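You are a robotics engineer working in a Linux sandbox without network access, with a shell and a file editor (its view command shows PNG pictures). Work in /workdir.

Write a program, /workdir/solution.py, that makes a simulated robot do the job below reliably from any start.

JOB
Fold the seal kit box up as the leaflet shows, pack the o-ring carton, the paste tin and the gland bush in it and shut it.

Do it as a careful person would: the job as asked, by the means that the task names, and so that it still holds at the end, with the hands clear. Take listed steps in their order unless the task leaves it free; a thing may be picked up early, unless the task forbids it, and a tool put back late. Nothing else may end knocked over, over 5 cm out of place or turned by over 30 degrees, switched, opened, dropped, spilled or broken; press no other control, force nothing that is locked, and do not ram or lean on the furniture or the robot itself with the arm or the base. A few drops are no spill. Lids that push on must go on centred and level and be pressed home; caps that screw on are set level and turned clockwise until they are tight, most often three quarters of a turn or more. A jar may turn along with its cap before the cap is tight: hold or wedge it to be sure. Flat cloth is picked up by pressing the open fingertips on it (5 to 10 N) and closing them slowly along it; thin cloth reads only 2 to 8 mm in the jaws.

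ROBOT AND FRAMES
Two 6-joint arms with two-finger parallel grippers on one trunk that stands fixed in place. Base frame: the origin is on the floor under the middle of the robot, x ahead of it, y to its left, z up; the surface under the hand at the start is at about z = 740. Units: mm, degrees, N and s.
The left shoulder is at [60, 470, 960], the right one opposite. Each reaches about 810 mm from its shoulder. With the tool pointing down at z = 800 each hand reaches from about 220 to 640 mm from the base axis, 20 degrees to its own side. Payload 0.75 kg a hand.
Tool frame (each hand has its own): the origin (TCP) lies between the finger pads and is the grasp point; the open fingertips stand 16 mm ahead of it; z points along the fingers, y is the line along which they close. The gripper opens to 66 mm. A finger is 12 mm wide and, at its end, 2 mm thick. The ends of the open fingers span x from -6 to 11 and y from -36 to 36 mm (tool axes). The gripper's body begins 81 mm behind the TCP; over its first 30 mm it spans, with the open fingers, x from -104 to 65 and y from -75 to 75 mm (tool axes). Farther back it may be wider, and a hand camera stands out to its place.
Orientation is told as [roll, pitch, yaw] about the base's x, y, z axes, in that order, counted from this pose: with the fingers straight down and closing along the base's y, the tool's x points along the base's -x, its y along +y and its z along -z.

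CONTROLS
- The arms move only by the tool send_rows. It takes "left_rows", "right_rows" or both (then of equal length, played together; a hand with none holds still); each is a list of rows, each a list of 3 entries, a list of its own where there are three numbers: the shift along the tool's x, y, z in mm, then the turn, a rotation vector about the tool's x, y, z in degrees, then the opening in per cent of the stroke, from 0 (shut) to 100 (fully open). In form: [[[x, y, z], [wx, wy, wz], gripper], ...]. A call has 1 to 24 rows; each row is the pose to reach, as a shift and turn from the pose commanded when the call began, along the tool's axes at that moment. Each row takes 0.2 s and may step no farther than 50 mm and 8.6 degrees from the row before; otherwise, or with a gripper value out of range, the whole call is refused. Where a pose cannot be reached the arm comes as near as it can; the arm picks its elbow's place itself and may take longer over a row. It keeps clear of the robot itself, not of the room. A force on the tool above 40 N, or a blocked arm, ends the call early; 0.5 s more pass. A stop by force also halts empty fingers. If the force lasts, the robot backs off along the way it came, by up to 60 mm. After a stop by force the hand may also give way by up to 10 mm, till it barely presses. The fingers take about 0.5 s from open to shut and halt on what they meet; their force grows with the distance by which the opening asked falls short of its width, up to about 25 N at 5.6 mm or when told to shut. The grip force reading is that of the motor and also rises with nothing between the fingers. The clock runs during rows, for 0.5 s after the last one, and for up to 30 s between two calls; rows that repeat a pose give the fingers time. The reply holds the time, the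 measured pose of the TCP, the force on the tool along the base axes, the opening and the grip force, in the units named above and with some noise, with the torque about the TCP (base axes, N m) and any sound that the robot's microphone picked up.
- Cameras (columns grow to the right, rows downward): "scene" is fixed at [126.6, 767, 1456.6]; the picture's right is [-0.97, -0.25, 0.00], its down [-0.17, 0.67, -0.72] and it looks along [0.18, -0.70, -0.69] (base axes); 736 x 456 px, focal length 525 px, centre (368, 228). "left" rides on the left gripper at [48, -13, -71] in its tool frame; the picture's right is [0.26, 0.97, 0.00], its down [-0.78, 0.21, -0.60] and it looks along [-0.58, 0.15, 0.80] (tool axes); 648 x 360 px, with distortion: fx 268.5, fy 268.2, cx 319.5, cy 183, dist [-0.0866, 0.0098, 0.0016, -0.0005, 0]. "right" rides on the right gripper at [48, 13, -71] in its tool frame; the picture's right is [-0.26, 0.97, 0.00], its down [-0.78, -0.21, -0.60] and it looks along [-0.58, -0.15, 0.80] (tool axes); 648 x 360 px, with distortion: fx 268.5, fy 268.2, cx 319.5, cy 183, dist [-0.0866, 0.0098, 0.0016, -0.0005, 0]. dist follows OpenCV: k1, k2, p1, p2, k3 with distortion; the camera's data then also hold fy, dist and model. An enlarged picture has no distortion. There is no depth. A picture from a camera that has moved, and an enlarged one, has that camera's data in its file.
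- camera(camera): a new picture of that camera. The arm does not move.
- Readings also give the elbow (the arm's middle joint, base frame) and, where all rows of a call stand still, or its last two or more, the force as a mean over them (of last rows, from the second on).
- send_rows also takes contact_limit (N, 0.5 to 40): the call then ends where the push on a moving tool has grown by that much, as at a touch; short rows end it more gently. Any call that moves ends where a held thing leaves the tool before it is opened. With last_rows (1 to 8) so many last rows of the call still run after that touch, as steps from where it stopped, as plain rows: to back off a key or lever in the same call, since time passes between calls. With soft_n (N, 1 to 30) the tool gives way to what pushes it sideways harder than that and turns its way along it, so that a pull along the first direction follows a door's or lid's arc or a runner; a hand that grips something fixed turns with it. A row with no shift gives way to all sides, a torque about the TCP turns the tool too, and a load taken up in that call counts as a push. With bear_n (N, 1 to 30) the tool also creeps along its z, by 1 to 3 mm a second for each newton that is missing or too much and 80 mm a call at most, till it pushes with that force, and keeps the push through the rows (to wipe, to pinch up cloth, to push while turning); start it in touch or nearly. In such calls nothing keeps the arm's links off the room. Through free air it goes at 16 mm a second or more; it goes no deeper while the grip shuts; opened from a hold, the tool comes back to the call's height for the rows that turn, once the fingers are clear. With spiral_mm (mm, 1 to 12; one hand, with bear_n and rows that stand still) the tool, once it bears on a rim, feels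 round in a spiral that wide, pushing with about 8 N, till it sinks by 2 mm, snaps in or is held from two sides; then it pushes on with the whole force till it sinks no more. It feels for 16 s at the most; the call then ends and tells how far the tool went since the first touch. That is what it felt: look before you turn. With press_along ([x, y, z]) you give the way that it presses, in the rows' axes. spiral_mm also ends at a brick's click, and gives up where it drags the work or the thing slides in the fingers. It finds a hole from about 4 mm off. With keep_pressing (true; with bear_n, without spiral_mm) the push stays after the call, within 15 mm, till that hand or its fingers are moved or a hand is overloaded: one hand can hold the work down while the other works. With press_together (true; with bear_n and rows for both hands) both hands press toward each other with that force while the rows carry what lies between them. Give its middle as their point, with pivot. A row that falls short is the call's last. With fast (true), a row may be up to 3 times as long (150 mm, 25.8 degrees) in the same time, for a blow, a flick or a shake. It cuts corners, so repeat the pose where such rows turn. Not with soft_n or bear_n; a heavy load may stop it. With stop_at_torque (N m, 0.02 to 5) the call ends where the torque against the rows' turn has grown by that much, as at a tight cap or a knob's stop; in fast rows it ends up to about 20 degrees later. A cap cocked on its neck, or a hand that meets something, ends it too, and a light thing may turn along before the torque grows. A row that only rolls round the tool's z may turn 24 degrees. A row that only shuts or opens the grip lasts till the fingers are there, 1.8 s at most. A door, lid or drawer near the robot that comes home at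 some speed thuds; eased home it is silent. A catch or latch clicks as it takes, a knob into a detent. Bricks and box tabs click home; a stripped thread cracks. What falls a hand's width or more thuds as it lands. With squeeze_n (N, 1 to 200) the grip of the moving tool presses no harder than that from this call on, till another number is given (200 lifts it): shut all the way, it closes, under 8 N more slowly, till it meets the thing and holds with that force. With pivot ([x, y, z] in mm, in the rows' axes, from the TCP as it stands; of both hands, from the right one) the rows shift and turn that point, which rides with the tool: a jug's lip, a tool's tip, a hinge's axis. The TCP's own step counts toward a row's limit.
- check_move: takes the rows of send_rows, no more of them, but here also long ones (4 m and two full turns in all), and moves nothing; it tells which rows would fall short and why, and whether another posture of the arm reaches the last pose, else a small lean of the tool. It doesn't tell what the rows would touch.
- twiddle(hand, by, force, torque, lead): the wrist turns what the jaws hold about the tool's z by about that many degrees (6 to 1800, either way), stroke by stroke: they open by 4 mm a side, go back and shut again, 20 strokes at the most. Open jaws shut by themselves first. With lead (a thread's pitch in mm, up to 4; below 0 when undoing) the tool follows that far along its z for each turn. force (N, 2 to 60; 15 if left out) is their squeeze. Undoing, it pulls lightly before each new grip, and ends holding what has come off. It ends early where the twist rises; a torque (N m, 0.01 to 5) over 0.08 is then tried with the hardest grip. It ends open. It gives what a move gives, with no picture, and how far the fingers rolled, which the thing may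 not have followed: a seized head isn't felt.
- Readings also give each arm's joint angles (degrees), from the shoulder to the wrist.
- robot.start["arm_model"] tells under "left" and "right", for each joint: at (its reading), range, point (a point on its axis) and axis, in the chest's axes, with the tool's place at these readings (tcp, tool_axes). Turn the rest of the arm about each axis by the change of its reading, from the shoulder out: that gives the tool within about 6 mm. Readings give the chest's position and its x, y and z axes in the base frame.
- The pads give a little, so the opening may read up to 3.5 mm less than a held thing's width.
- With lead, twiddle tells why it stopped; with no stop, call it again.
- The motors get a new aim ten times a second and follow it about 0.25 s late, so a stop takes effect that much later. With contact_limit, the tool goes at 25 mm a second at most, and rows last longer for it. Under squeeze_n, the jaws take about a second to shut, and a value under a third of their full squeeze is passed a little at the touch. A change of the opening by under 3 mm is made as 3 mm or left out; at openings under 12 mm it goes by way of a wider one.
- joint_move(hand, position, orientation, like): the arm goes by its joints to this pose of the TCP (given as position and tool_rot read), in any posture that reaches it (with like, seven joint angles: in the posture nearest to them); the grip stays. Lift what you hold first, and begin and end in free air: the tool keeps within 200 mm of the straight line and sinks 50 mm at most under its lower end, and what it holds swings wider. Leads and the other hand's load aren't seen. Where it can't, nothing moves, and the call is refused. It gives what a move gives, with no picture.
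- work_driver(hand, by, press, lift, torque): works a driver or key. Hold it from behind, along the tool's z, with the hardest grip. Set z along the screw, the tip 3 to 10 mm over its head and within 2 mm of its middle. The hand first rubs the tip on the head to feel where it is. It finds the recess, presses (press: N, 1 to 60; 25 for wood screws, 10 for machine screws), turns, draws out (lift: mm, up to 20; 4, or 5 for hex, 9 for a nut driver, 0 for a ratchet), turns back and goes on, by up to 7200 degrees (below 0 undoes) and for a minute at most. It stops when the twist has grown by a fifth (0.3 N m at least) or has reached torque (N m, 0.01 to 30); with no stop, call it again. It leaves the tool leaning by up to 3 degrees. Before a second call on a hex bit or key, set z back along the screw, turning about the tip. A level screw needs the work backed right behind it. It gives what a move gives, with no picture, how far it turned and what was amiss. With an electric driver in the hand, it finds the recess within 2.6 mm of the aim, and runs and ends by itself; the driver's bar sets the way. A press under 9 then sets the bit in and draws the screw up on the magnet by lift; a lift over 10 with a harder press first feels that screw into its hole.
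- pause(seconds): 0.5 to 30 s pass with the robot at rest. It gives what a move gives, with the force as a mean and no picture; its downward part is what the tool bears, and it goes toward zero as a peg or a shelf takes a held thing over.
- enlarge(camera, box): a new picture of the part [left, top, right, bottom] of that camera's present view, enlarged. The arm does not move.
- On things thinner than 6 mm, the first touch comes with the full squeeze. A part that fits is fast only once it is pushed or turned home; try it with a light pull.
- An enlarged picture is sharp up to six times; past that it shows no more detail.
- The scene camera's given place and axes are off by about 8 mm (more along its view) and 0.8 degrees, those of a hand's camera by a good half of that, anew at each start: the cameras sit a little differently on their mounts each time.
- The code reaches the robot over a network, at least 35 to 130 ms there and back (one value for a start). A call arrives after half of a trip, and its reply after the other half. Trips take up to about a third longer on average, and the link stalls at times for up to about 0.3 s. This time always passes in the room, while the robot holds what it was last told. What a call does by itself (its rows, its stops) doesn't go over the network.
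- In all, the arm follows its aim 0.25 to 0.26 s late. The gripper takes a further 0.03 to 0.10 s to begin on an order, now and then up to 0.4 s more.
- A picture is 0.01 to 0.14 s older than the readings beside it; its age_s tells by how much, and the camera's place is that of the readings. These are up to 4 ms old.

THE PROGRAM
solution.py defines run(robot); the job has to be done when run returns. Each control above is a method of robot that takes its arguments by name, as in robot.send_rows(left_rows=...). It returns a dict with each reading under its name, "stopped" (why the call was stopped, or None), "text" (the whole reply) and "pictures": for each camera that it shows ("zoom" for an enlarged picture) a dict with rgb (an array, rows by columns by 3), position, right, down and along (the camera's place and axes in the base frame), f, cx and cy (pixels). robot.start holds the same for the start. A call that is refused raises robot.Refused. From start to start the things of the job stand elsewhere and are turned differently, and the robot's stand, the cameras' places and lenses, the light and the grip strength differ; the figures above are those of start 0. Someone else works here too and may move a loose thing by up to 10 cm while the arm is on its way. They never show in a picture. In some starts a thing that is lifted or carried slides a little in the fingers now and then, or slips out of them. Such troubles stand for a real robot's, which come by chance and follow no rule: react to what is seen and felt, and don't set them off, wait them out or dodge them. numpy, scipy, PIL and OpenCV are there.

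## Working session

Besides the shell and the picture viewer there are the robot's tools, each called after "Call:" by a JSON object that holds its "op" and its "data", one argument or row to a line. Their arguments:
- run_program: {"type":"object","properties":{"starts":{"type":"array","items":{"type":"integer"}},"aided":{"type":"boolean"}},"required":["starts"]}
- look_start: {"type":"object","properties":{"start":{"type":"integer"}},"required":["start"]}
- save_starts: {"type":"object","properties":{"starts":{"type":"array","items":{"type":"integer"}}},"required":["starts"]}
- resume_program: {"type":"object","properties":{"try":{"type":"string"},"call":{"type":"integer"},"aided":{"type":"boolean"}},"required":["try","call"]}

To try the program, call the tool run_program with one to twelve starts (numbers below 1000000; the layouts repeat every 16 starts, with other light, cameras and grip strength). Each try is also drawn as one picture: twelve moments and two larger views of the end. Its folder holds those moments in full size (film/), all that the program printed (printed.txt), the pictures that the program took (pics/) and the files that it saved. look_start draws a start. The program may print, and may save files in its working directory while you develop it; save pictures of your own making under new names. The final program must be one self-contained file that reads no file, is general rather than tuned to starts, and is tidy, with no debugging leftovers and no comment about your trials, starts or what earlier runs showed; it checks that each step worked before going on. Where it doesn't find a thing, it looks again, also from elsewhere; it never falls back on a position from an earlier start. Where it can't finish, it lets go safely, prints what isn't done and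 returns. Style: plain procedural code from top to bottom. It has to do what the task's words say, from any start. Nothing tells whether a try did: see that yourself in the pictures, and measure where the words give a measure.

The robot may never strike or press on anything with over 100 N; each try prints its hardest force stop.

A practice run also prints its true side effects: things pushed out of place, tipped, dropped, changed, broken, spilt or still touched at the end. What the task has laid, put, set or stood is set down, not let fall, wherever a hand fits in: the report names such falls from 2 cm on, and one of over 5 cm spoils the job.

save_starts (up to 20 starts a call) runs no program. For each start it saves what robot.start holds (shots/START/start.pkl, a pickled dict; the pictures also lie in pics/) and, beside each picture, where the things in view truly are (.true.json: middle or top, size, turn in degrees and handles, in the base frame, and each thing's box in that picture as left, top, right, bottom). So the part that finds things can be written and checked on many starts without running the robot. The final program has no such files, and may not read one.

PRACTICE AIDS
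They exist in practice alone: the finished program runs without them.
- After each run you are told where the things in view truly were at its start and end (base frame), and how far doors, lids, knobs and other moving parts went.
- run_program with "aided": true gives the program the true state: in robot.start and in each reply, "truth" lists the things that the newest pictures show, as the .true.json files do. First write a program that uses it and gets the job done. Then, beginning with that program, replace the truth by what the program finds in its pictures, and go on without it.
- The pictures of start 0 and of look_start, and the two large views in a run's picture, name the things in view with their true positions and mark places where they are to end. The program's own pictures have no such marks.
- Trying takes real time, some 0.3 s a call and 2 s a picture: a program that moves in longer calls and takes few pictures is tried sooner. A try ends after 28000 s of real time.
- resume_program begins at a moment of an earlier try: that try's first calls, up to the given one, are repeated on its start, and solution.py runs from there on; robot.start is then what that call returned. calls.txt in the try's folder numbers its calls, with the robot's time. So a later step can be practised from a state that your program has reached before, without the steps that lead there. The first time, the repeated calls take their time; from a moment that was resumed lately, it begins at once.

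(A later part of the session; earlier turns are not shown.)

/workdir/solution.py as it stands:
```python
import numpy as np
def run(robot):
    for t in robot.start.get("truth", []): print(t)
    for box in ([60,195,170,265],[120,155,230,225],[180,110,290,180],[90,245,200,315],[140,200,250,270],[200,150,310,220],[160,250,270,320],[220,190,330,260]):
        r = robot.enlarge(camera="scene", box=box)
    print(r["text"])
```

View /workdir/tmp/leaf0.png

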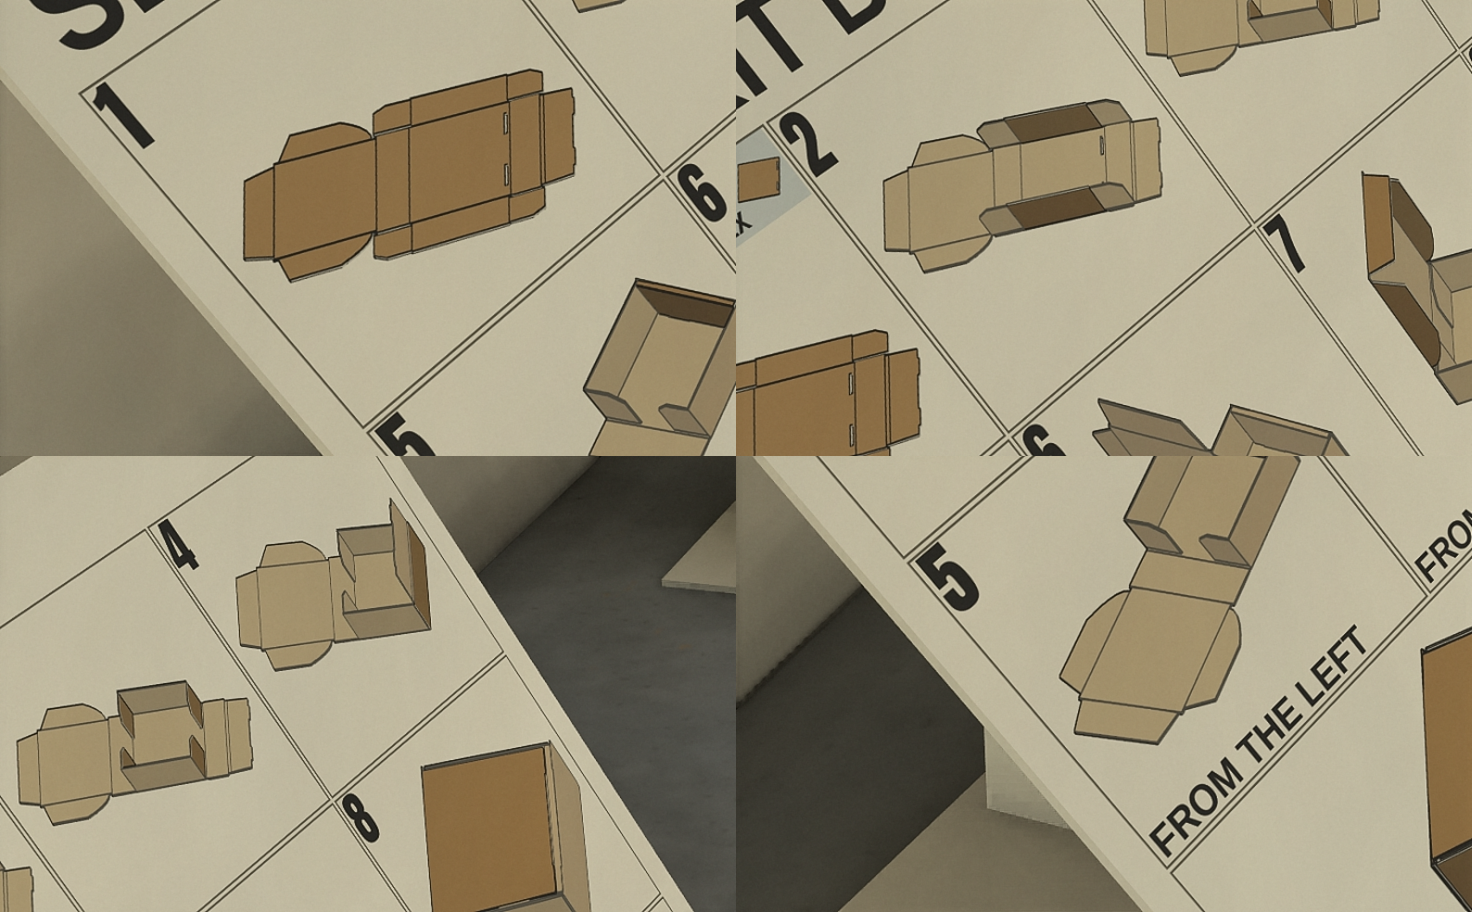

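View /workdir/tmp/leaf1.png

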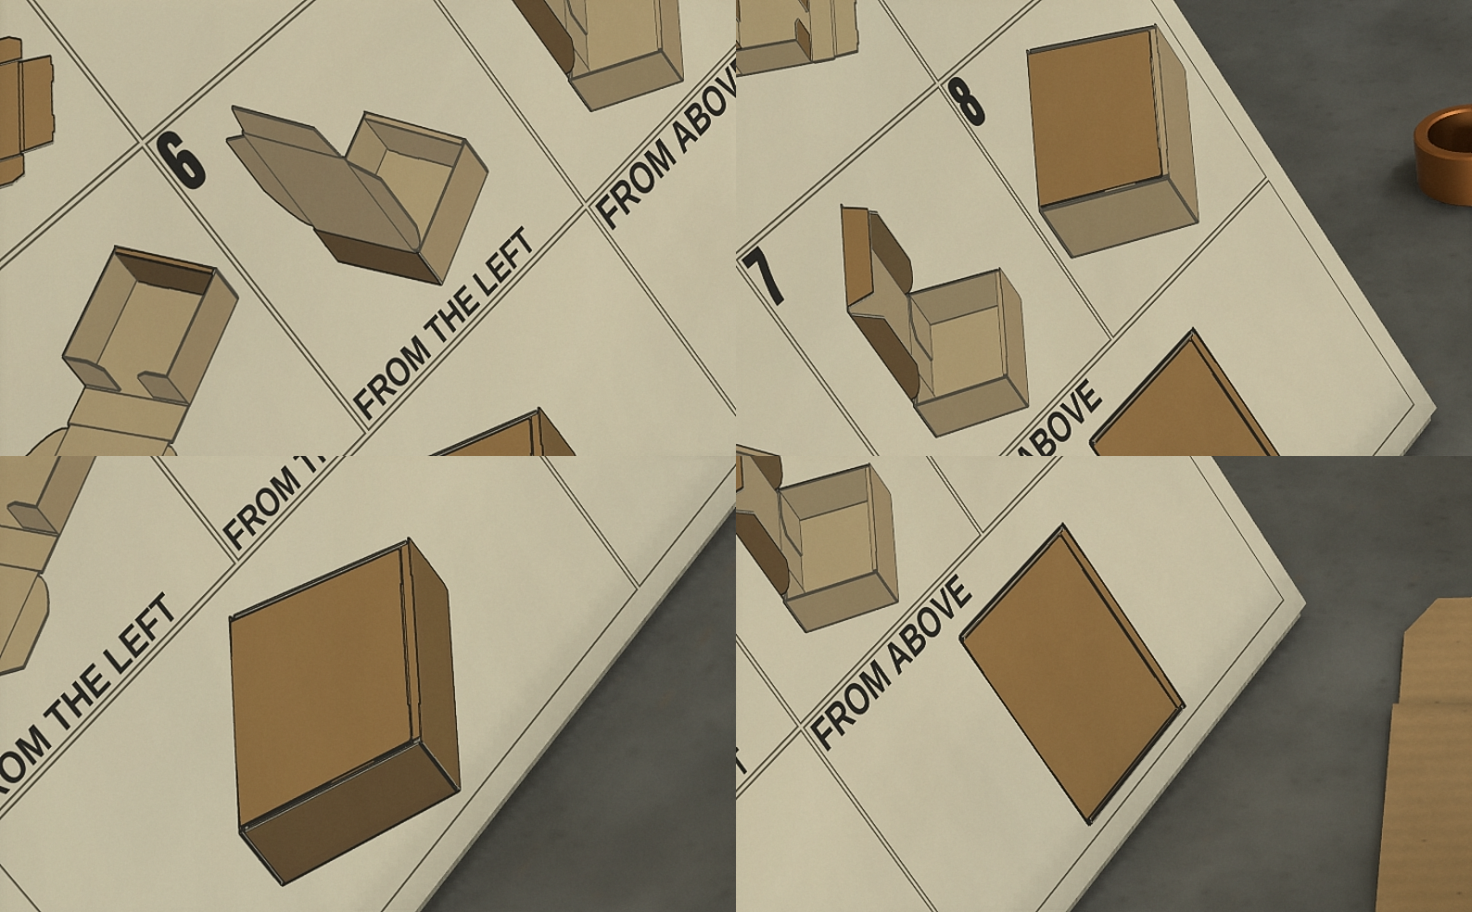

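```bash
cd /workdir; cat runs/002_start5/calls.txt; python3 - <<'EOF'
import json, numpy as np, collections
acc=collections.defaultdict(lambda: collections.defaultdict(list))
for s in range(16):
    d={}
    for c in ['scene','left','right']:
        for t in json.load(open(f'shots/{s}/pics/000_{c}.true.json'))['things']: d[t['name']]=t
    b=d['seal kit box']; a=np.radians(b['yaw']); R=np.array([[np.cos(a),np.sin(a),0],[-np.sin(a),np.cos(a),0],[0,0,1]])
    c=np.array(b['centre']); c[2]=740
    for n,t in d.items():
        if n.startswith('seal kit box '):
            for k in ['centre','pivot','top']:
                if k in t: acc[n][k].append(R@(np.array(t[k])-c))
            if 'handles' in t: acc[n]['h'].append(R@(np.array(t['handles'][0])-c))
            if 'axis' in t: acc[n]['axis'].append(R@np.array(t['axis']))
for n in sorted(acc):
    print(n, {k:(np.round(np.mean(v,0),1).tolist(),len(v)) for k,v in acc[n].items()})
import pickle
for s in range(16):
    d=pickle.load(open(f'shots/{s}/start.pkl','rb'))
    p=d['pictures']
    print(s,d['left_position'],d['right_position'],d['chest position'],d['chest axes'][0],p['scene']['position'],p['scene']['f'],p['scene']['rgb'].shape,p['left']['f'],p['left']['dist'], d['arm_model']['left']['point'][1])
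EOF
```

```text
1 0.1 s enlarge
2 0.1 s enlarge
3 0.2 s enlarge
4 0.2 s enlarge
5 0.3 s enlarge
6 0.4 s enlarge
7 0.4 s enlarge
8 0.5 s enlarge
seal kit box back wall {'centre': ([0.1, 107.3, 1.0], 15), 'pivot': ([-0.1, 81.7, 1.0], 15), 'axis': ([1.0, -0.0, 0.0], 15)}
seal kit box front wall {'centre': ([-0.1, -107.2, 1.0], 12), 'pivot': ([-0.1, -81.5, 1.0], 12), 'axis': ([-1.0, 0.0, 0.0], 12)}
seal kit box inner wall {'centre': ([-0.4, -164.6, 1.0], 12), 'pivot': ([-0.2, -139.4, 1.0], 12), 'h': ([-0.4, -181.6, 1.0], 12), 'axis': ([-1.0, 0.0, 0.0], 12)}
seal kit box inside {'top': ([-0.1, 1.8, 3.0], 16)}
seal kit box left back ear {'centre': ([-111.8, 107.0, 1.0], 10), 'pivot': ([-112.5, 78.5, 1.0], 10), 'h': ([-101.6, 129.1, 1.0], 10), 'axis': ([1.0, -0.0, 0.0], 10)}
seal kit box left front ear {'centre': ([-112.0, -107.3, 1.0], 11), 'pivot': ([-112.7, -78.1, 1.0], 11), 'h': ([-101.9, -130.2, 1.0], 11), 'axis': ([-1.0, 0.0, 0.0], 11)}
seal kit box left side {'centre': ([-112.1, 0.3, 1.0], 14), 'pivot': ([-86.6, 0.2, 1.0], 14), 'axis': ([0.0, 1.0, 0.0], 14)}
seal kit box lid {'centre': ([1.0, 209.7, 1.0], 1), 'pivot': ([0.3, 132.4, 1.0], 1), 'axis': ([1.0, -0.0, 0.0], 1)}
seal kit box right back ear {'centre': ([112.1, 106.8, 1.0], 6), 'pivot': ([112.6, 78.1, 1.0], 6), 'h': ([107.7, 128.5, 1.0], 6), 'axis': ([1.0, -0.0, 0.0], 6)}
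seal kit box right front ear {'centre': ([111.5, -107.5, 1.0], 6), 'pivot': ([112.7, -78.3, 1.0], 6), 'h': ([107.5, -130.0, 1.0], 6), 'axis': ([-1.0, 0.0, 0.0], 6)}
seal kit box right lid wing {'centre': ([101.0, 212.9, 1.0], 1), 'pivot': ([81.6, 209.7, 1.0], 1), 'h': ([116.4, 225.2, 1.0], 1), 'axis': ([0.0, -1.0, 0.0], 1)}
seal kit box right side {'centre': ([112.3, -0.3, 1.0], 8), 'pivot': ([86.4, -0.1, 1.0], 8), 'axis': ([-0.0, -1.0, 0.0], 8)}
seal kit box wall top {'centre': ([-0.3, -136.2, 1.0], 14), 'pivot': ([-0.3, -132.5, 1.0], 14), 'axis': ([-1.0, 0.0, 0.0], 14)}
0 [375.3, 182.7, 991.9] [362.1, -207.7, 1054.6] [0.0, 0.1, 960.0] [1.0, -0.0002, 0.0] [ 126.6  767.  1456.6] 525.1 (456, 736, 3) 268.5 [-0.0866  0.0098  0.0016 -0.0005  0.    ] [60.0, 470.0, 0.0]
1 [355.0, 220.4, 1003.3] [342.3, -81.3, 983.7] [0.0, 0.0, 960.0] [1.0, -0.0002, 0.0] [ 199.8  859.3 1489.8] 545.0 (456, 736, 3) 268.5 [-0.0866  0.0098  0.0016 -0.0005  0.    ] [60.0, 470.0, 0.0]
2 [317.9, 155.8, 1049.9] [322.3, -144.1, 1022.3] [0.1, 0.1, 960.1] [1.0, -0.0002, 0.0] [  16.3  786.4 1414.3] 626.4 (456, 736, 3) 268.5 [-0.0866  0.0098  0.0016 -0.0005  0.    ] [60.0, 470.0, 0.0]
3 [343.0, 83.7, 1031.9] [392.0, -256.1, 992.5] [0.1, -0.2, 960.1] [1.0, 0.0, 0.0] [ -27.9  956.6 1597. ] 626.4 (456, 736, 3) 268.5 [-0.0866  0.0098  0.0016 -0.0005  0.    ] [60.0, 470.0, 0.0]
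4 [340.4, 92.2, 977.3] [372.9, -186.3, 967.5] [-0.0, -0.1, 960.0] [1.0, -0.0002, 0.0] [-131.8 -422.9 1499.9] 626.4 (456, 736, 3) 268.5 [-0.0866  0.0098  0.0016 -0.0005  0.    ] [60.0, 470.0, 0.0]
5 [336.2, 109.1, 999.6] [385.8, -157.2, 981.6] [0.0, -0.1, 959.9] [1.0, -0.0002, 0.0] [ 236.3  889.4 1343.4] 517.2 (456, 736, 3) 268.5 [-0.0866  0.0098  0.0016 -0.0005  0.    ] [60.0, 470.0, 0.0]
6 [334.1, 115.6, 1019.9] [340.1, -243.9, 1060.6] [0.1, 0.1, 960.1] [1.0, -0.0002, 0.0] [ 200.8 1075.5 1633.6] 626.4 (456, 736, 3) 268.5 [-0.0866  0.0098  0.0016 -0.0005  0.    ] [60.0, 470.0, 0.0]
7 [353.3, 223.2, 1012.7] [335.1, -108.3, 979.9] [0.1, 0.1, 960.1] [1.0, 0.0, 0.0] [ 191.5  915.1 1347.7] 473.2 (456, 736, 3) 268.5 [-0.0866  0.0098  0.0016 -0.0005  0.    ] [60.0, 470.0, 0.0]
8 [347.7, 57.3, 998.8] [367.5, -254.8, 1016.8] [0.1, 0.1, 959.8] [1.0, -0.0002, 0.0] [ -82.3  480.  1627.1] 587.7 (456, 736, 3) 268.5 [-0.0866  0.0098  0.0016 -0.0005  0.    ] [60.0, 470.0, 0.0]
9 [332.0, 120.9, 1042.5] [338.1, -98.8, 1003.4] [-0.1, 0.1, 959.9] [1.0, -0.0002, 0.0] [   2.2  805.8 1422.2] 545.6 (456, 736, 3) 268.5 [-0.0866  0.0098  0.0016 -0.0005  0.    ] [60.0, 470.0, 0.0]
10 [312.4, 166.5, 1048.1] [317.0, -155.9, 1051.6] [0.0, -0.0, 960.0] [1.0, -0.0002, 0.0] [  34.1  156.5 1718.9] 585.2 (456, 736, 3) 268.5 [-0.0866  0.0098  0.0016 -0.0005  0.    ] [60.0, 470.0, 0.0]
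11 [366.1, 201.7, 1025.5] [377.5, -177.7, 968.2] [-0.1, -0.1, 959.9] [1.0, 0.0, 0.0] [ 127.3  806.1 1415.7] 510.0 (456, 736, 3) 268.5 [-0.0866  0.0098  0.0016 -0.0005  0.    ] [60.0, 470.0, 0.0]
12 [282.6, 60.3, 1049.0] [361.0, -209.7, 1007.4] [0.0, 0.0, 960.1] [1.0, 0.0, 0.0] [ 143.  -637.8 1865.5] 626.4 (456, 736, 3) 268.5 [-0.0866  0.0098  0.0016 -0.0005  0.    ] [60.0, 470.0, 0.0]
13 [263.3, 122.6, 1066.3] [354.9, -219.8, 1034.2] [-0.1, 0.0, 959.9] [1.0, -0.0002, 0.0] [  95.9 1016.2 1697.7] 626.4 (456, 736, 3) 268.5 [-0.0866  0.0098  0.0016 -0.0005  0.    ] [60.0, 470.0, 0.0]
14 [347.4, 233.3, 1047.1] [343.0, -80.0, 998.4] [0.0, -0.0, 960.1] [1.0, -0.0002, 0.0] [ 338.2  914.2 1401.6] 497.5 (456, 736, 3) 268.5 [-0.0866  0.0098  0.0016 -0.0005  0.    ] [60.0, 470.0, 0.0]
15 [365.7, 201.2, 979.1] [329.0, -128.1, 993.1] [0.1, -0.0, 959.9] [1.0, -0.0002, 0.0] [-255.5  999.7 2198.8] 626.4 (456, 736, 3) 268.5 [-0.0866  0.0098  0.0016 -0.0005  0.    ] [60.0, 470.0, 0.0]
```

View /workdir/tmp/scenes2.png

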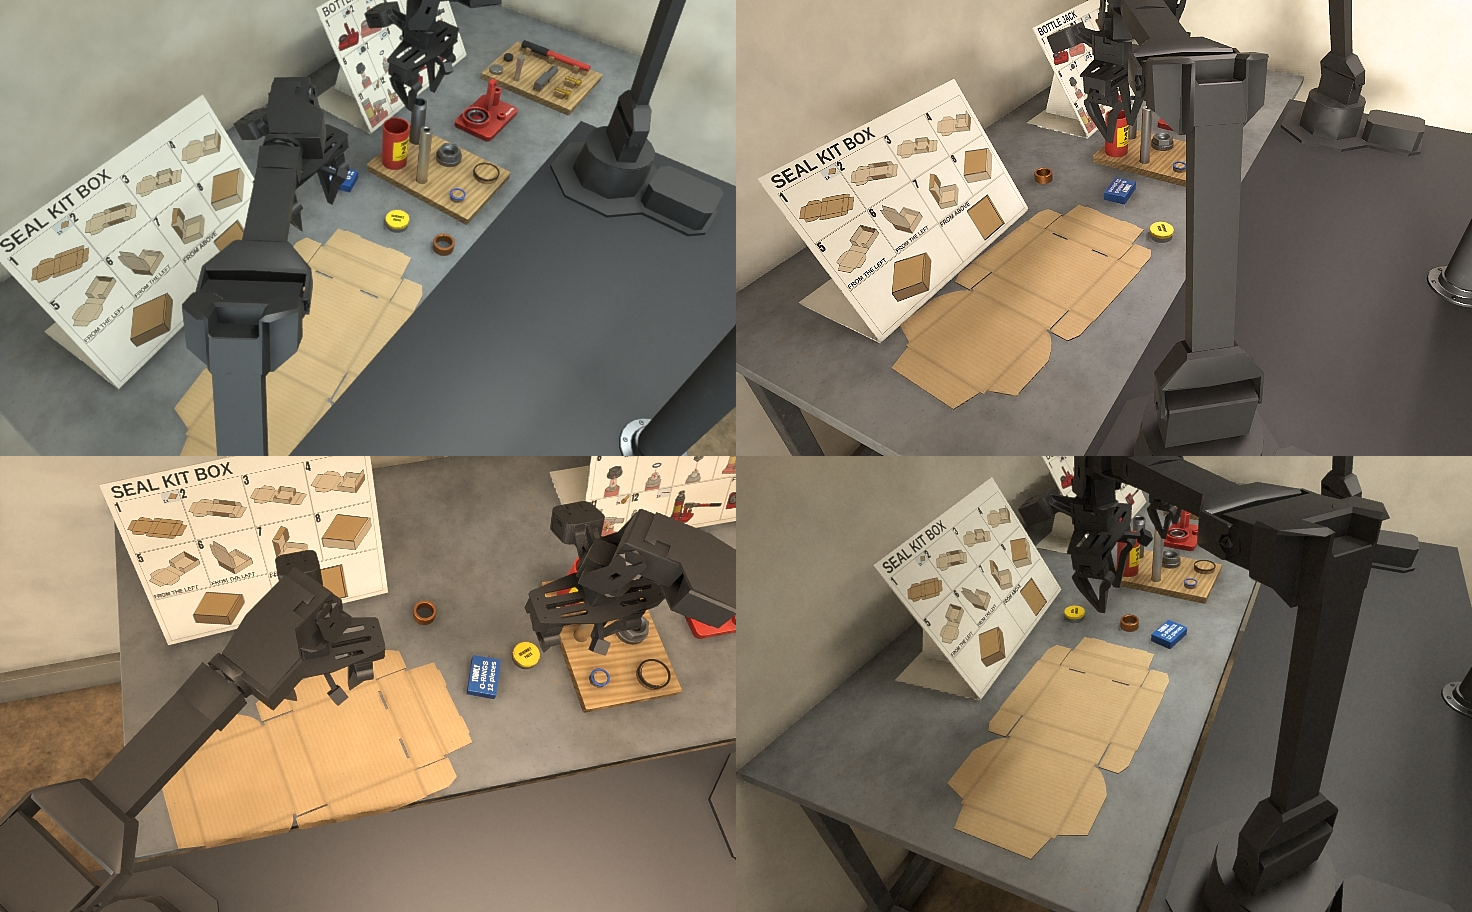

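View /workdir/tmp/scenes3.png

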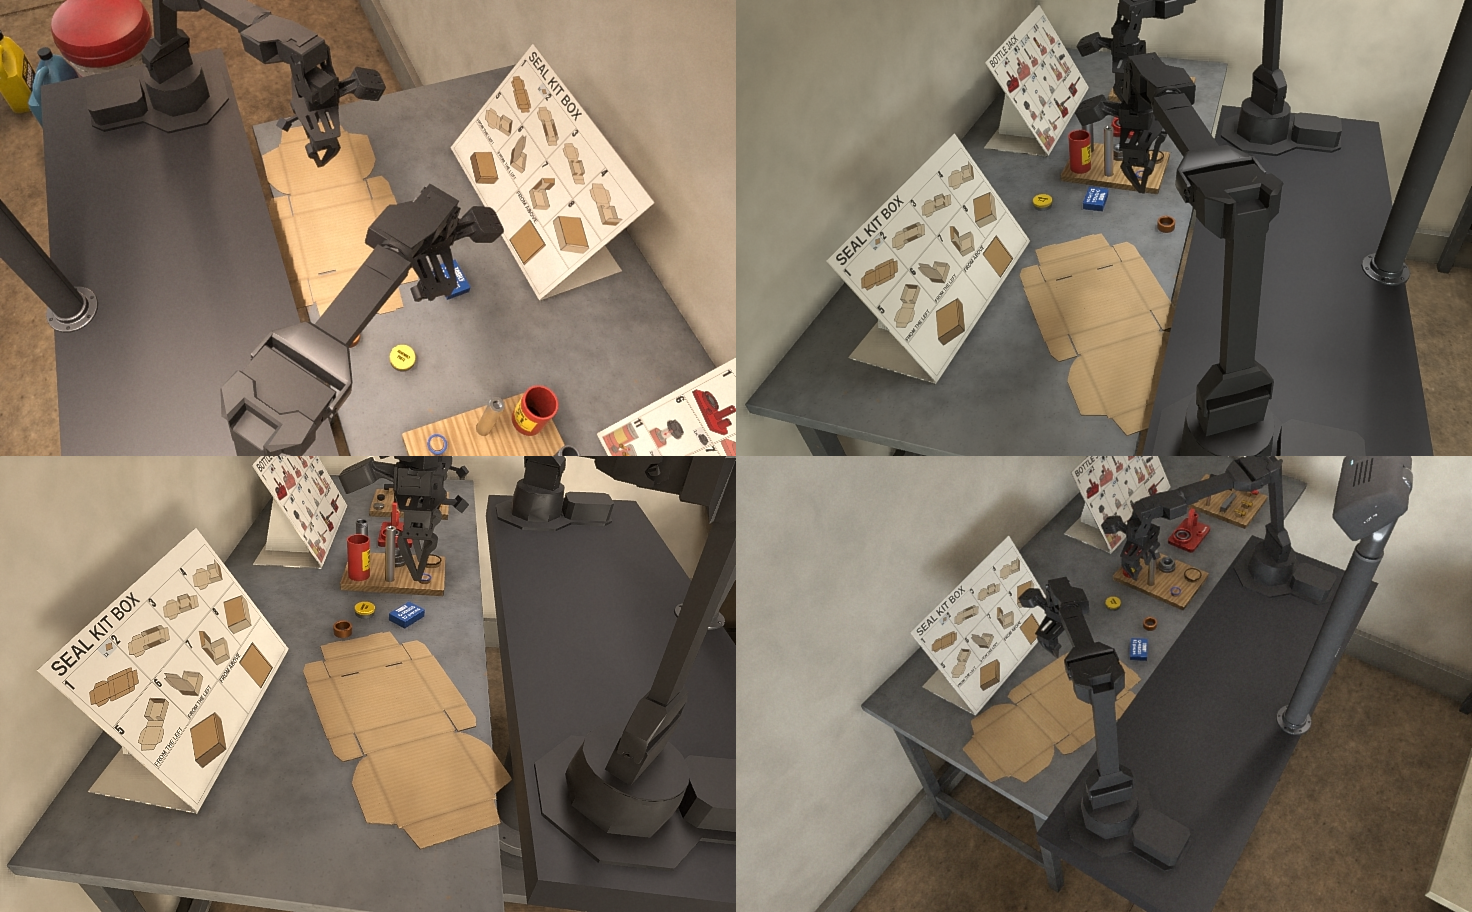

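```bash
cd /workdir; mkdir -p dev; cat > dev/lib0.py <<'EOF'
import numpy as np, cv2, pickle, time
from scipy.spatial.transform import Rotation as Rot
np.set_printoptions(precision=1, suppress=True, linewidth=160)
R0 = np.diag([-1.0, 1.0, -1.0])
HANDS = ("left", "right")
S = {}
def unit(v):
    v = np.asarray(v, float); return v / np.linalg.norm(v)
def rv(v): return Rot.from_rotvec(np.asarray(v, float), degrees=True).as_matrix()
def vr(R): return Rot.from_matrix(R).as_rotvec(degrees=True)
def pose(p, R):
    T = np.eye(4); T[:3, :3] = R; T[:3, 3] = p; return T
def read(h, r=None):
    r = r or S["r"]
    return pose(r[h + "_position"], Rot.from_euler("xyz", r[h + "_tool_rot"], degrees=True).as_matrix() @ R0)
def init(robot):
    S["robot"] = robot; S["r"] = robot.start
    S["cmd"] = {h: read(h) for h in HANDS}
    S["grip"] = {h: min(100, robot.start[h + "_width"] / 66 * 100) for h in HANDS}
def axes(z, y):
    z = unit(z); y = unit(np.asarray(y, float) - z * (z @ y)); return np.column_stack([np.cross(y, z), y, z])
def lerp(A, B, s):
    return pose(A[:3, 3] * (1 - s) + B[:3, 3] * s, A[:3, :3] @ rv(vr(A[:3, :3].T @ B[:3, :3]) * s))
def play(paths, **kw):
    n = max(len(p) for p in paths.values())
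    for i in range(0, n, 24):
        args = {}
        for h, p in paths.items():
            p = (p + [p[-1]] * n)[:n][i:i + 24]
            C = np.linalg.inv(S["cmd"][h])
            args[h + "_rows"] = [[(C @ T)[:3, 3].tolist(), vr((C @ T)[:3, :3]).tolist(), float(g)] for T, g in p]
            S["cmd"][h], S["grip"][h] = p[-1]
        S["r"] = S["robot"].send_rows(**args, **kw)
        if S["r"]["stopped"]:
            print("STOP", S["r"]["stopped"])
            for h in paths: S["cmd"][h] = read(h)
            break
    return S["r"]
def line(A, B, g, step=30, turn=8):
    n = int(max(1, np.ceil(np.linalg.norm(A[:3, 3] - B[:3, 3]) / step), np.ceil(np.linalg.norm(vr(A[:3, :3].T @ B[:3, :3])) / turn)))
    return [(lerp(A, B, (i + 1) / n), g) for i in range(n)]
def go(h, T, g=None, step=30, **kw):
    g = S["grip"][h] if g is None else g
    return play({h: line(S["cmd"][h], T, g, step)}, **kw)
def show(h, tag=""):
    r = S["r"]; M = read(h); C = S["cmd"][h]
    print(tag, h, "t", r["t"], "read", M[:3, 3], "read-cmd", M[:3, 3] - C[:3, 3], vr(M[:3, :3] @ C[:3, :3].T), "F", r[h + "_contact_force"], "w", r[h + "_width"])
def angles(r=None):
    r = r or S["r"]
    out = []
    for t in r.get("truth", []):
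        if "now" in t: out.append(f"{t['name'][13:]}={t['now']}")
        if t["name"] == "seal kit box": out.append(f"BOX {t['centre']} yaw {t['yaw']} tilt {t['tilt']}")
    print("   truth:", "; ".join(out))
EOF
cat > dev/e1.py <<'EOF'
def run(robot):
    init(robot)
    log = []
    t0 = time.time()
    go("left", pose([350, 150, 1050], R0)); show("left")
    print(S["r"]["text"]); print(S["r"].keys(), S["r"]["pictures"].keys()); log.append(S["r"])
    go("left", pose([380, 200, 950], rv([0, 30, 0]) @ R0)); show("left"); log.append(S["r"])
    go("left", pose([380, 100, 850], rv([0, 30, 0]) @ R0), 0); show("left"); log.append(S["r"])
    go("left", pose([380, 350, 900], rv([0, 30, 0]) @ R0), 0); show("left"); log.append(S["r"])
    go("left", pose([300, 500, 1100], R0), 0); show("left"); log.append(S["r"])
    go("right", pose([300, -400, 1100], R0), 0); show("right"); log.append(S["r"])
    for x in (280, 360, 440):
        for y in (180, 240, 300, 360):
            log.append(robot.enlarge(camera="scene", box=[x, y - 8, x + 122, y + 68]))
    pickle.dump(log, open("log.pkl", "wb"))
EOF
cat dev/lib0.py dev/e1.py > solution.py
```

```text
(no output)
```

Call:
{"op": "run_program", "data": {
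  "starts": [11],
  "aided": true
}}

```text
start 11: the program ran to its end; ended at 12 s after 18 calls; force stops 0; side effects: none; picture: runs/003_start11/film.png
truly, at the start (base frame, mm): seal kit box middle [429.0, 153.0, 741.0], turned 0.0 degrees; o-ring carton middle [336.0, -106.0, 750.0], turned -105.0 degrees; seal kit box inside top [429.0, 155.0, 743.0], turned 0.0 degrees; paste tin middle [562.0, -99.0, 749.0], turned 111.0 degrees; gland bush middle [432.0, -113.0, 750.0], turned 32.0 degrees; jack ram middle [432.0, -307.0, 820.0], turned -90.0 degrees; wiper ring middle [344.0, -309.0, 769.0], turned -90.0 degrees; oil tank middle [512.0, -317.0, 808.0], turned -90.0 degrees; seal kit box inner wall middle [428.0, -12.0, 741.0], turned to -0.0 degrees (shut 90.0, open 0.0); jack parts board middle [424.0, -359.0, 755.0], turned -90.0 degrees; seal kit box left side middle [317.0, 154.0, 741.0], turned to 0.0 degrees (shut 90.0, open 0.0); seal kit box left back ear middle [317.0, 260.0, 741.0], turned to 0.0 degrees (shut 90.0, open 0.0); top nut middle [424.0, -399.0, 771.0], turned -90.0 degrees; seal kit box back wall middle [429.0, 260.0, 741.0], turned to -0.0 degrees (shut 90.0, open 0.0); seal kit box wall top middle [428.0, 17.0, 741.0], turned to -0.0 degrees (shut 90.0, open 0.0); tank o-ring middle [332.0, -404.0, 769.0], turned -90.0 degrees
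truly, at the end (base frame, mm): seal kit box middle [429.0, 153.0, 741.0], turned 0.0 degrees; o-ring carton middle [336.0, -106.0, 750.0], turned -105.0 degrees; seal kit box inside top [429.0, 155.0, 743.0], turned 0.0 degrees; paste tin middle [562.0, -99.0, 749.0], turned 111.0 degrees; gland bush middle [432.0, -113.0, 750.0], turned 32.0 degrees; jack ram middle [432.0, -307.0, 820.0], turned -90.0 degrees; tank o-ring middle [332.0, -404.0, 769.0], turned -90.0 degrees; wiper ring middle [344.0, -309.0, 769.0], turned -90.0 degrees; top nut middle [424.0, -399.0, 771.0], turned -90.0 degrees; ram cylinder middle [516.0, -407.0, 805.0], turned -90.0 degrees; oil tank middle [512.0, -317.0, 808.0], turned -90.0 degrees; jack parts board middle [424.0, -359.0, 755.0], turned -90.0 degrees; seal kit box left lid wing middle [328.0, 366.0, 741.0], turned to 0.0 degrees (shut 90.0, open 0.0); seal kit box lid flap middle [430.0, 460.0, 741.0], turned to 0.0 degrees (shut 90.0, open 0.0); seal kit box lid middle [430.0, 362.0, 741.0], turned to 0.0 degrees (shut 90.0, open 0.0); jack base middle [439.0, -590.0, 788.0], turned -90.0 degrees
truly, parts that move: seal kit box inner wall turns from 90 (shut) to 0 (open) degrees: -0 at the start, -0 to -0 on the way, -0 at the end; seal kit box left side turns from 90 (shut) to 0 (open) degrees: 0 at the start, 0 to 0 on the way, 0 at the end; seal kit box left back ear turns from 90 (shut) to 0 (open) degrees: 0 at the start, 0 to 0 on the way, 0 at the end; seal kit box back wall turns from 90 (shut) to 0 (open) degrees: -0 at the start, -0 to -0 on the way, -0 at the end; seal kit box wall top turns from 90 (shut) to 0 (open) degrees: -0 at the start, -0 to -0 on the way, -0 at the end; seal kit box front wall turns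 from 90 (shut) to 0 (open) degrees: -0 at the start, -0 to -0 on the way, -0 at the end; seal kit box left front ear turns from 90 (shut) to 0 (open) degrees: -0 at the start, -0 to -0 on the way, -0 at the end; seal kit box right side turns from 90 (shut) to 0 (open) degrees: 0 at the start, 0 to 0 on the way, 0 at the end
 left t 1.0 read [ 349.1  152.6 1049. ] read-cmd [-0.9  2.6 -1. ] [ 0.2  0.1 -0.3] F [-5.1, 6.8, -4.7] w 65.9
t: 1.0
left_position: [349.1, 152.6, 1049.0]
left_tool_rot: [0.2, 0.1, -0.3]
left_contact_force: [-5.1, 6.8, -4.7]
left_torque: [-0.08, -0.01, -0.06]
left_width: 65.9
left_gripper_force: 0.1
left_joint angles: [47.7, 14.0, 0.0, 73.7, 0.0, 92.6, 47.3]
left_elbow: [147.9, 374.1, 1237.0]
right_position: [378.0, -177.3, 968.2]
right_tool_rot: [-0.6, 0.6, 0.3]
right_contact_force: [2.5, 2.2, 1.2]
right_torque: [-0.03, 0.08, 0.0]
right_width: 65.9
right_gripper_force: 0.1
right_joint angles: [42.7, 16.5, 0.0, 85.7, 0.0, 78.8, 42.3]
right_elbow: [164.0, -374.1, 1231.1]
left joints allow a turn about the tool's z of: [220.0, -120.0]
chest position: [-0.1, -0.1, 959.9]
chest axes: [[1.0, 0.0, 0.0], [0.0, 1.0, 0.0], [0.0, 0.0, 1.0]]
dict_keys(['stopped', 'text', 't', 'left_position', 'left_tool_rot', 'left_contact_force', 'left_torque', 'left_width', 'left_gripper_force', 'left_joint angles', 'left_elbow', 'right_position', 'right_tool_rot', 'right_contact_force', 'right_torque', 'right_width', 'right_gripper_force', 'right_joint angles', 'right_elbow', "left joints allow a turn about the tool's z of", 'chest position', 'chest axes', 'truth', 'pictures']) dict_keys([])
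 left t 2.4 read [380.8 200.4 949.6] read-cmd [ 0.8  0.4 -0.4] [ 0.1 -0.3  0.4] F [-9.2, 5.0, -1.7] w 65.9
 left t 3.9 read [380.9 103.1 849.7] read-cmd [ 0.9  3.1 -0.3] [ 0.3  0.2 -0.3] F [-9.1, 7.7, 1.2] w 0.0
 left t 6.3 read [382.2 345.9 896.4] read-cmd [ 2.2 -4.1 -3.6] [-0.3  0.4  0.2] F [8.3, -2.2, -1.4] w 0.0
 left t 8.7 read [ 297.6  498.6 1092.9] read-cmd [-2.4 -1.4 -7.1] [-1.   1.   0.2] F [-0.7, -0.9, -4.4] w 0.0
 right t 11.1 read [ 302.2 -399.  1098.2] read-cmd [ 2.2  1.  -1.8] [ 0.6 -0.3 -0.2] F [3.9, 1.4, 0.9] w 0.0
```

```bash
cd /workdir; ls runs/003_start11 runs/003_start11/pics; cat runs/003_start11/calls.txt; head -c 1500 runs/003_start11/printed.txt
```

```text
runs/003_start11:
calls.txt
film
film.png
log.pkl
pics
printed.txt
solution.py

runs/003_start11/pics:
000_left.json
000_left.png
000_right.json
000_right.png
000_scene.json
000_scene.png
008_zoom.json
008_zoom.png
009_zoom.json
009_zoom.png
010_zoom.json
010_zoom.png
011_zoom.json
011_zoom.png
013_zoom.json
013_zoom.png
014_zoom.json
014_zoom.png
015_zoom.json
015_zoom.png
016_zoom.json
016_zoom.png
017_zoom.json
017_zoom.png
018_zoom.json
018_zoom.png
019_zoom.json
019_zoom.png
020_zoom.json
020_zoom.png
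1 1.0 s send_rows
2 2.4 s send_rows
3 3.9 s send_rows
4 6.3 s send_rows
5 8.7 s send_rows
6 11.1 s send_rows
7 11.1 s enlarge
8 11.2 s enlarge
9 11.3 s enlarge
10 11.4 s enlarge
11 11.4 s enlarge
12 11.5 s enlarge
13 11.6 s enlarge
14 11.7 s enlarge
15 11.7 s enlarge
16 11.8 s enlarge
17 11.9 s enlarge
18 12.0 s enlarge
 left t 1.0 read [ 349.1  152.6 1049. ] read-cmd [-0.9  2.6 -1. ] [ 0.2  0.1 -0.3] F [-5.1, 6.8, -4.7] w 65.9
t: 1.0
left_position: [349.1, 152.6, 1049.0]
left_tool_rot: [0.2, 0.1, -0.3]
left_contact_force: [-5.1, 6.8, -4.7]
left_torque: [-0.08, -0.01, -0.06]
left_width: 65.9
left_gripper_force: 0.1
left_joint angles: [47.7, 14.0, 0.0, 73.7, 0.0, 92.6, 47.3]
left_elbow: [147.9, 374.1, 1237.0]
right_position: [378.0, -177.3, 968.2]
right_tool_rot: [-0.6, 0.6, 0.3]
right_contact_force: [2.5, 2.2, 1.2]
right_torque: [-0.03, 0.08, 0.0]
right_width: 65.9
right_gripper_force: 0.1
right_joint angles: [42.7, 16.5, 0.0, 85.7, 0.0, 78.8, 42.3]
right_elbow: [164.0, -374.1, 1231.1]
left joints allow a turn about the tool's z of: [220.0, -120.0]
chest position: [-0.1, -0.1, 959.9]
chest axes: [[1.0, 0.0, 0.0], [0.0, 1.0, 0.0], [0.0, 0.0, 1.0]]
dict_keys(['stopped', 'text', 't', 'left_position', 'left_tool_rot', 'left_contact_force', 'left_torque', 'left_width', 'left_gripper_force', 'left_joint angles', 'left_elbow', 'right_position', 'right_tool_rot', 'right_contact_force', 'right_torque', 'right_width', 'right_gripper_force', 'right_joint angles', 'right_elbow', "left joints allow a turn about the tool's z of", 'chest position', 'chest axes', 'truth', 'pictures']) dict_keys([])
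 left t 2.4 read [380.8 200.4 949.6] read-cmd [ 0.8  0.4 -0.4] [ 0.1 -0.3  0.4] F [-9.2, 5.0, -1.7] w 65.9
 left t 3.9 read [380.9 103.1 849.7] read-cmd [ 0.9  3.1 -0.3] [ 0.3  0.2 -0.3] F [-9.1, 7.7, 1.2] w 0.0
```

View /workdir/runs/003_start11/film.png

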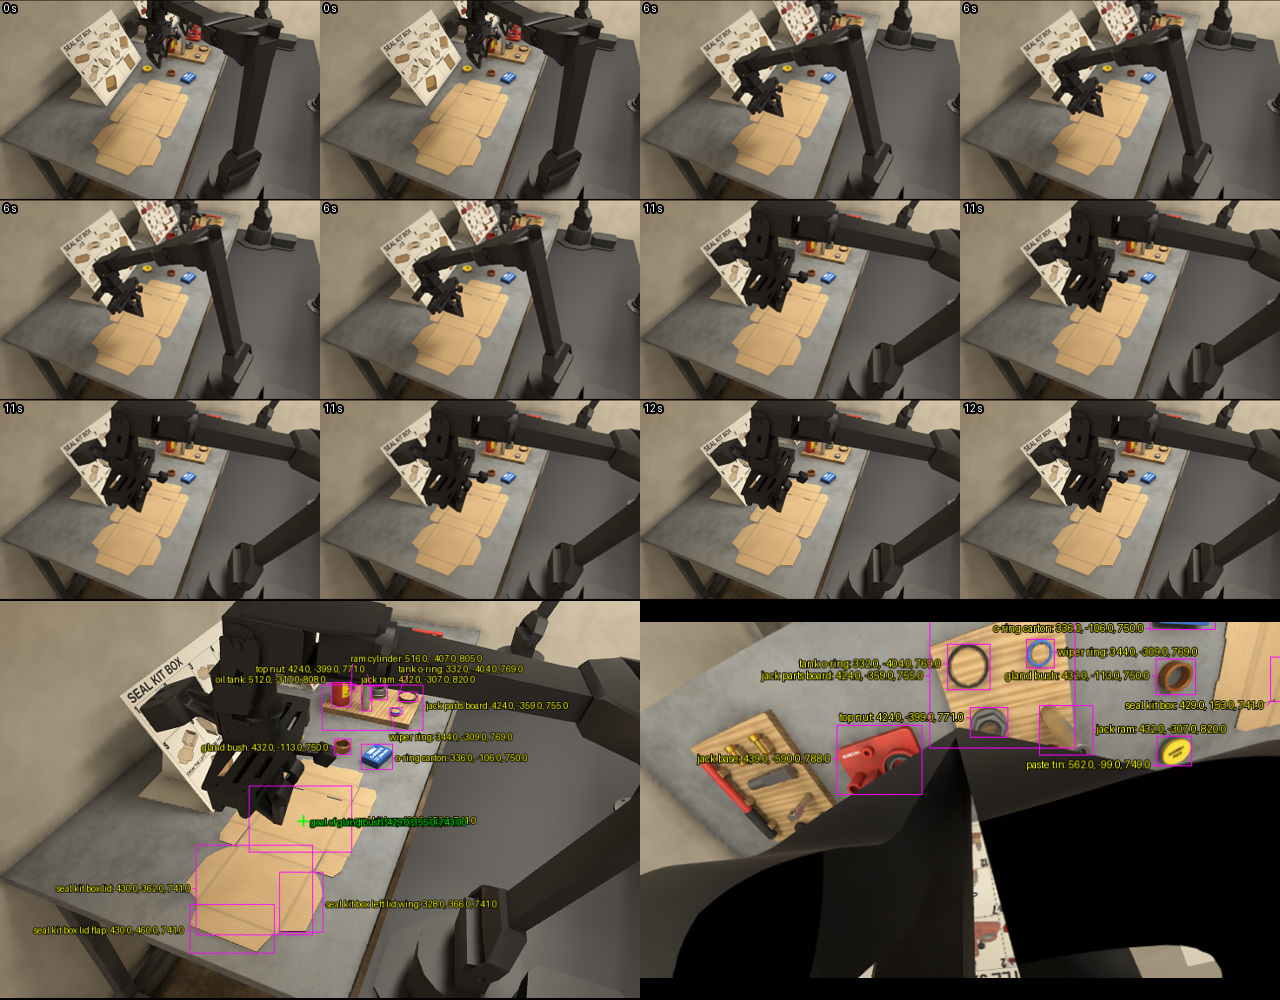

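```bash
cd /workdir; python3 -c "
from PIL import Image
import glob
fs=sorted(glob.glob('runs/003_start11/pics/*zoom*.png'))
w,h=Image.open(fs[0]).size
W=Image.new('RGB',(w*2,h*2))
for i,k in enumerate([4,8,3,7]): W.paste(Image.open(fs[k]),((i%2)*w,(i//2)*h))
W.save(f'tmp/a.png')
import pickle
L=pickle.load(open('runs/003_start11/log.pkl','rb'))
print(L[0]['truth'][:2]); print(L[-1]['text']); print({k:v for k,v in L[-1]['pictures']['zoom'].items() if k!='rgb'}); print(L[-1].keys()); print(L[-1]['truth'])
"
```

```text
[{'name': 'seal kit box', 'centre': [429.0, 153.0, 741.0], 'size': [173.0, 163.0, 3.0], 'yaw': 0.0, 'tilt': 0, 'foot_top_z': [740.0, 743.0]}, {'name': 'o-ring carton', 'centre': [336.0, -106.0, 750.0], 'size': [70.0, 50.0, 20.0], 'yaw': -105.0, 'tilt': 0, 'foot_top_z': [740.0, 760.0]}]
6.00 times; it has an f, cx and cy of its own
{'position': array([ 127.3,  806.1, 1415.7]), 'right': array([-0.9266, -0.3761,  0.    ]), 'down': array([-0.2432,  0.5992, -0.7628]), 'along': array([ 0.2869, -0.7068, -0.6467]), 'f': 3060.2, 'cx': -430.0, 'cy': -744.0, 'age_s': 0.038}
dict_keys(['stopped', 'text', '6.00 times; it has an f, cx and cy of its own', 'truth', 'pictures'])
[{'name': 'seal kit box', 'centre': [429.0, 153.0, 741.0], 'size': [173.0, 163.0, 3.0], 'yaw': 0.0, 'tilt': 0, 'foot_top_z': [740.0, 743.0]}, {'name': 'o-ring carton', 'centre': [336.0, -106.0, 750.0], 'size': [70.0, 50.0, 20.0], 'yaw': -105.0, 'tilt': 0, 'foot_top_z': [740.0, 760.0]}, {'name': 'seal kit box inside', 'top': [429.0, 155.0, 743.0], 'size': [146.0, 126.0], 'yaw': 0.0}, {'name': 'paste tin', 'centre': [562.0, -99.0, 749.0], 'size': [48.0, 46.0, 19.0], 'yaw': 111.0, 'tilt': 0, 'foot_top_z': [740.0, 759.0]}, {'name': 'gland bush', 'centre': [432.0, -113.0, 750.0], 'size': [42.0, 42.0, 20.0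], 'yaw': 32.0, 'tilt': 0, 'foot_top_z': [740.0, 760.0]}, {'name': 'jack ram', 'centre': [432.0, -307.0, 820.0], 'size': [24.0, 24.0, 149.0], 'yaw': -90.0, 'tilt': 0, 'foot_top_z': [746.0, 895.0]}, {'name': 'tank o-ring', 'centre': [332.0, -404.0, 769.0], 'size': [58.0, 58.0, 6.0], 'yaw': -90.0, 'tilt': 0, 'foot_top_z': [766.0, 772.0]}, {'name': 'wiper ring', 'centre': [344.0, -309.0, 769.0], 'size': [35.0, 35.0, 6.0], 'yaw': -90.0, 'tilt': 0, 'foot_top_z': [766.0, 772.0]}, {'name': 'top nut', 'centre': [424.0, -399.0, 771.0], 'size': [57.0, 57.0, 26.0], 'yaw': -90.0, 'tilt': 0, 'foot_top_z': [758.0, 784.0]}, {'name': 'ram cylinder', 'centre': [516.0, -407.0, 805.0], 'size': [32.0, 32.0, 118.0], 'yaw': -90.0, 'tilt': 0, 'foot_top_z': [746.0, 864.0]}, {'name': 'oil tank', 'centre': [512.0, -317.0, 808.0], 'size': [56.0, 56.0, 100.0], 'yaw': -90.0, 'tilt': 0, 'foot_top_z': [758.0, 858.0]}, {'name': 'jack parts board', 'centre': [424.0, -359.0, 755.0], 'size': [176.0, 260.0, 30.0], 'yaw': -90.0, 'tilt': 0, 'foot_top_z': [740.0, 769.0]}, {'name': 'seal kit box left lid wing', 'centre': [328.0, 366.0, 741.0], 'handles': [[313.0, 378.0, 741.0]], 'moves': 'turns', 'axis': [0.01, 1.0, 0.0], 'pivot': [348.0, 363.0, 741.0], 'now': 0.0, 'shut_open': [90.0, 0.0]}, {'name': 'seal kit box lid flap', 'centre': [430.0, 460.0, 741.0], 'handles': [[430.0, 474.0, 741.0]], 'moves': 'turns', 'axis': [1.0, -0.01, 0.0], 'pivot': [430.0, 439.0, 741.0], 'now': 0.0, 'shut_open': [90.0, 0.0]}, {'name': 'seal kit box lid', 'centre': [430.0, 362.0, 741.0], 'moves': 'turns', 'axis': [1.0, -0.01, 0.0], 'pivot': [429.0, 286.0, 741.0], 'now': 0.0, 'shut_open': [90.0, 0.0]}, {'name': 'jack base', 'centre': [439.0, -590.0, 788.0], 'size': [142.0, 100.0, 96.0], 'yaw': -90.0, 'tilt': 0, 'foot_top_z': [740.0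, 836.0]}]
```

View /workdir/tmp/a.png

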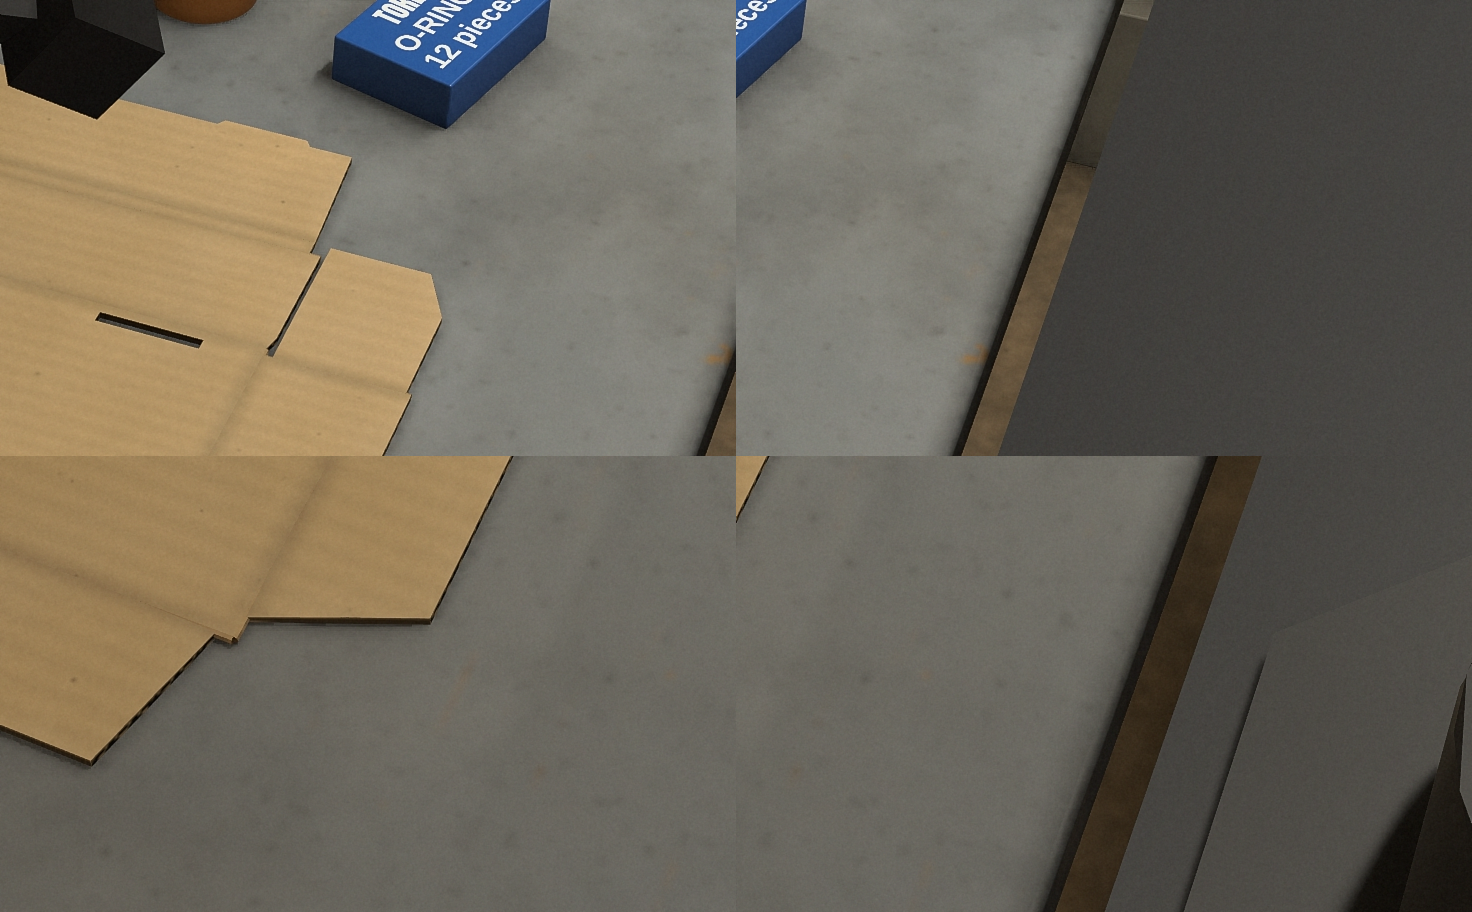

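```bash
cd /workdir; cat > dev/e1.py <<'EOF'
def run(robot):
    init(robot)
    log = []
    for x, y in ((290,170),(270,230),(210,290),(205,330)):
        log.append(robot.enlarge(camera="scene", box=[x-20, y, x + 164, y + 114]))
    for T in [pose([350, 150, 1050], R0), pose([380, 100, 950], rv([0, 20, 0]) @ R0), pose([380, 300, 950], rv([0, 20, 0]) @ R0), pose([420, 150, 850], rv([0, 20, 0]) @ R0)]:
        go("left", T); show("left")
        r = robot.camera(camera="left"); r["move"] = S["r"]; log.append(r)
    print(r["text"])
    for g in (50, 0):
        go("left", T, g); r = robot.camera(camera="left"); r["move"] = S["r"]; log.append(r)
    pickle.dump(log, open("log.pkl", "wb"))
EOF
cat dev/lib0.py dev/e1.py > solution.py
```

```text
(no output)
```

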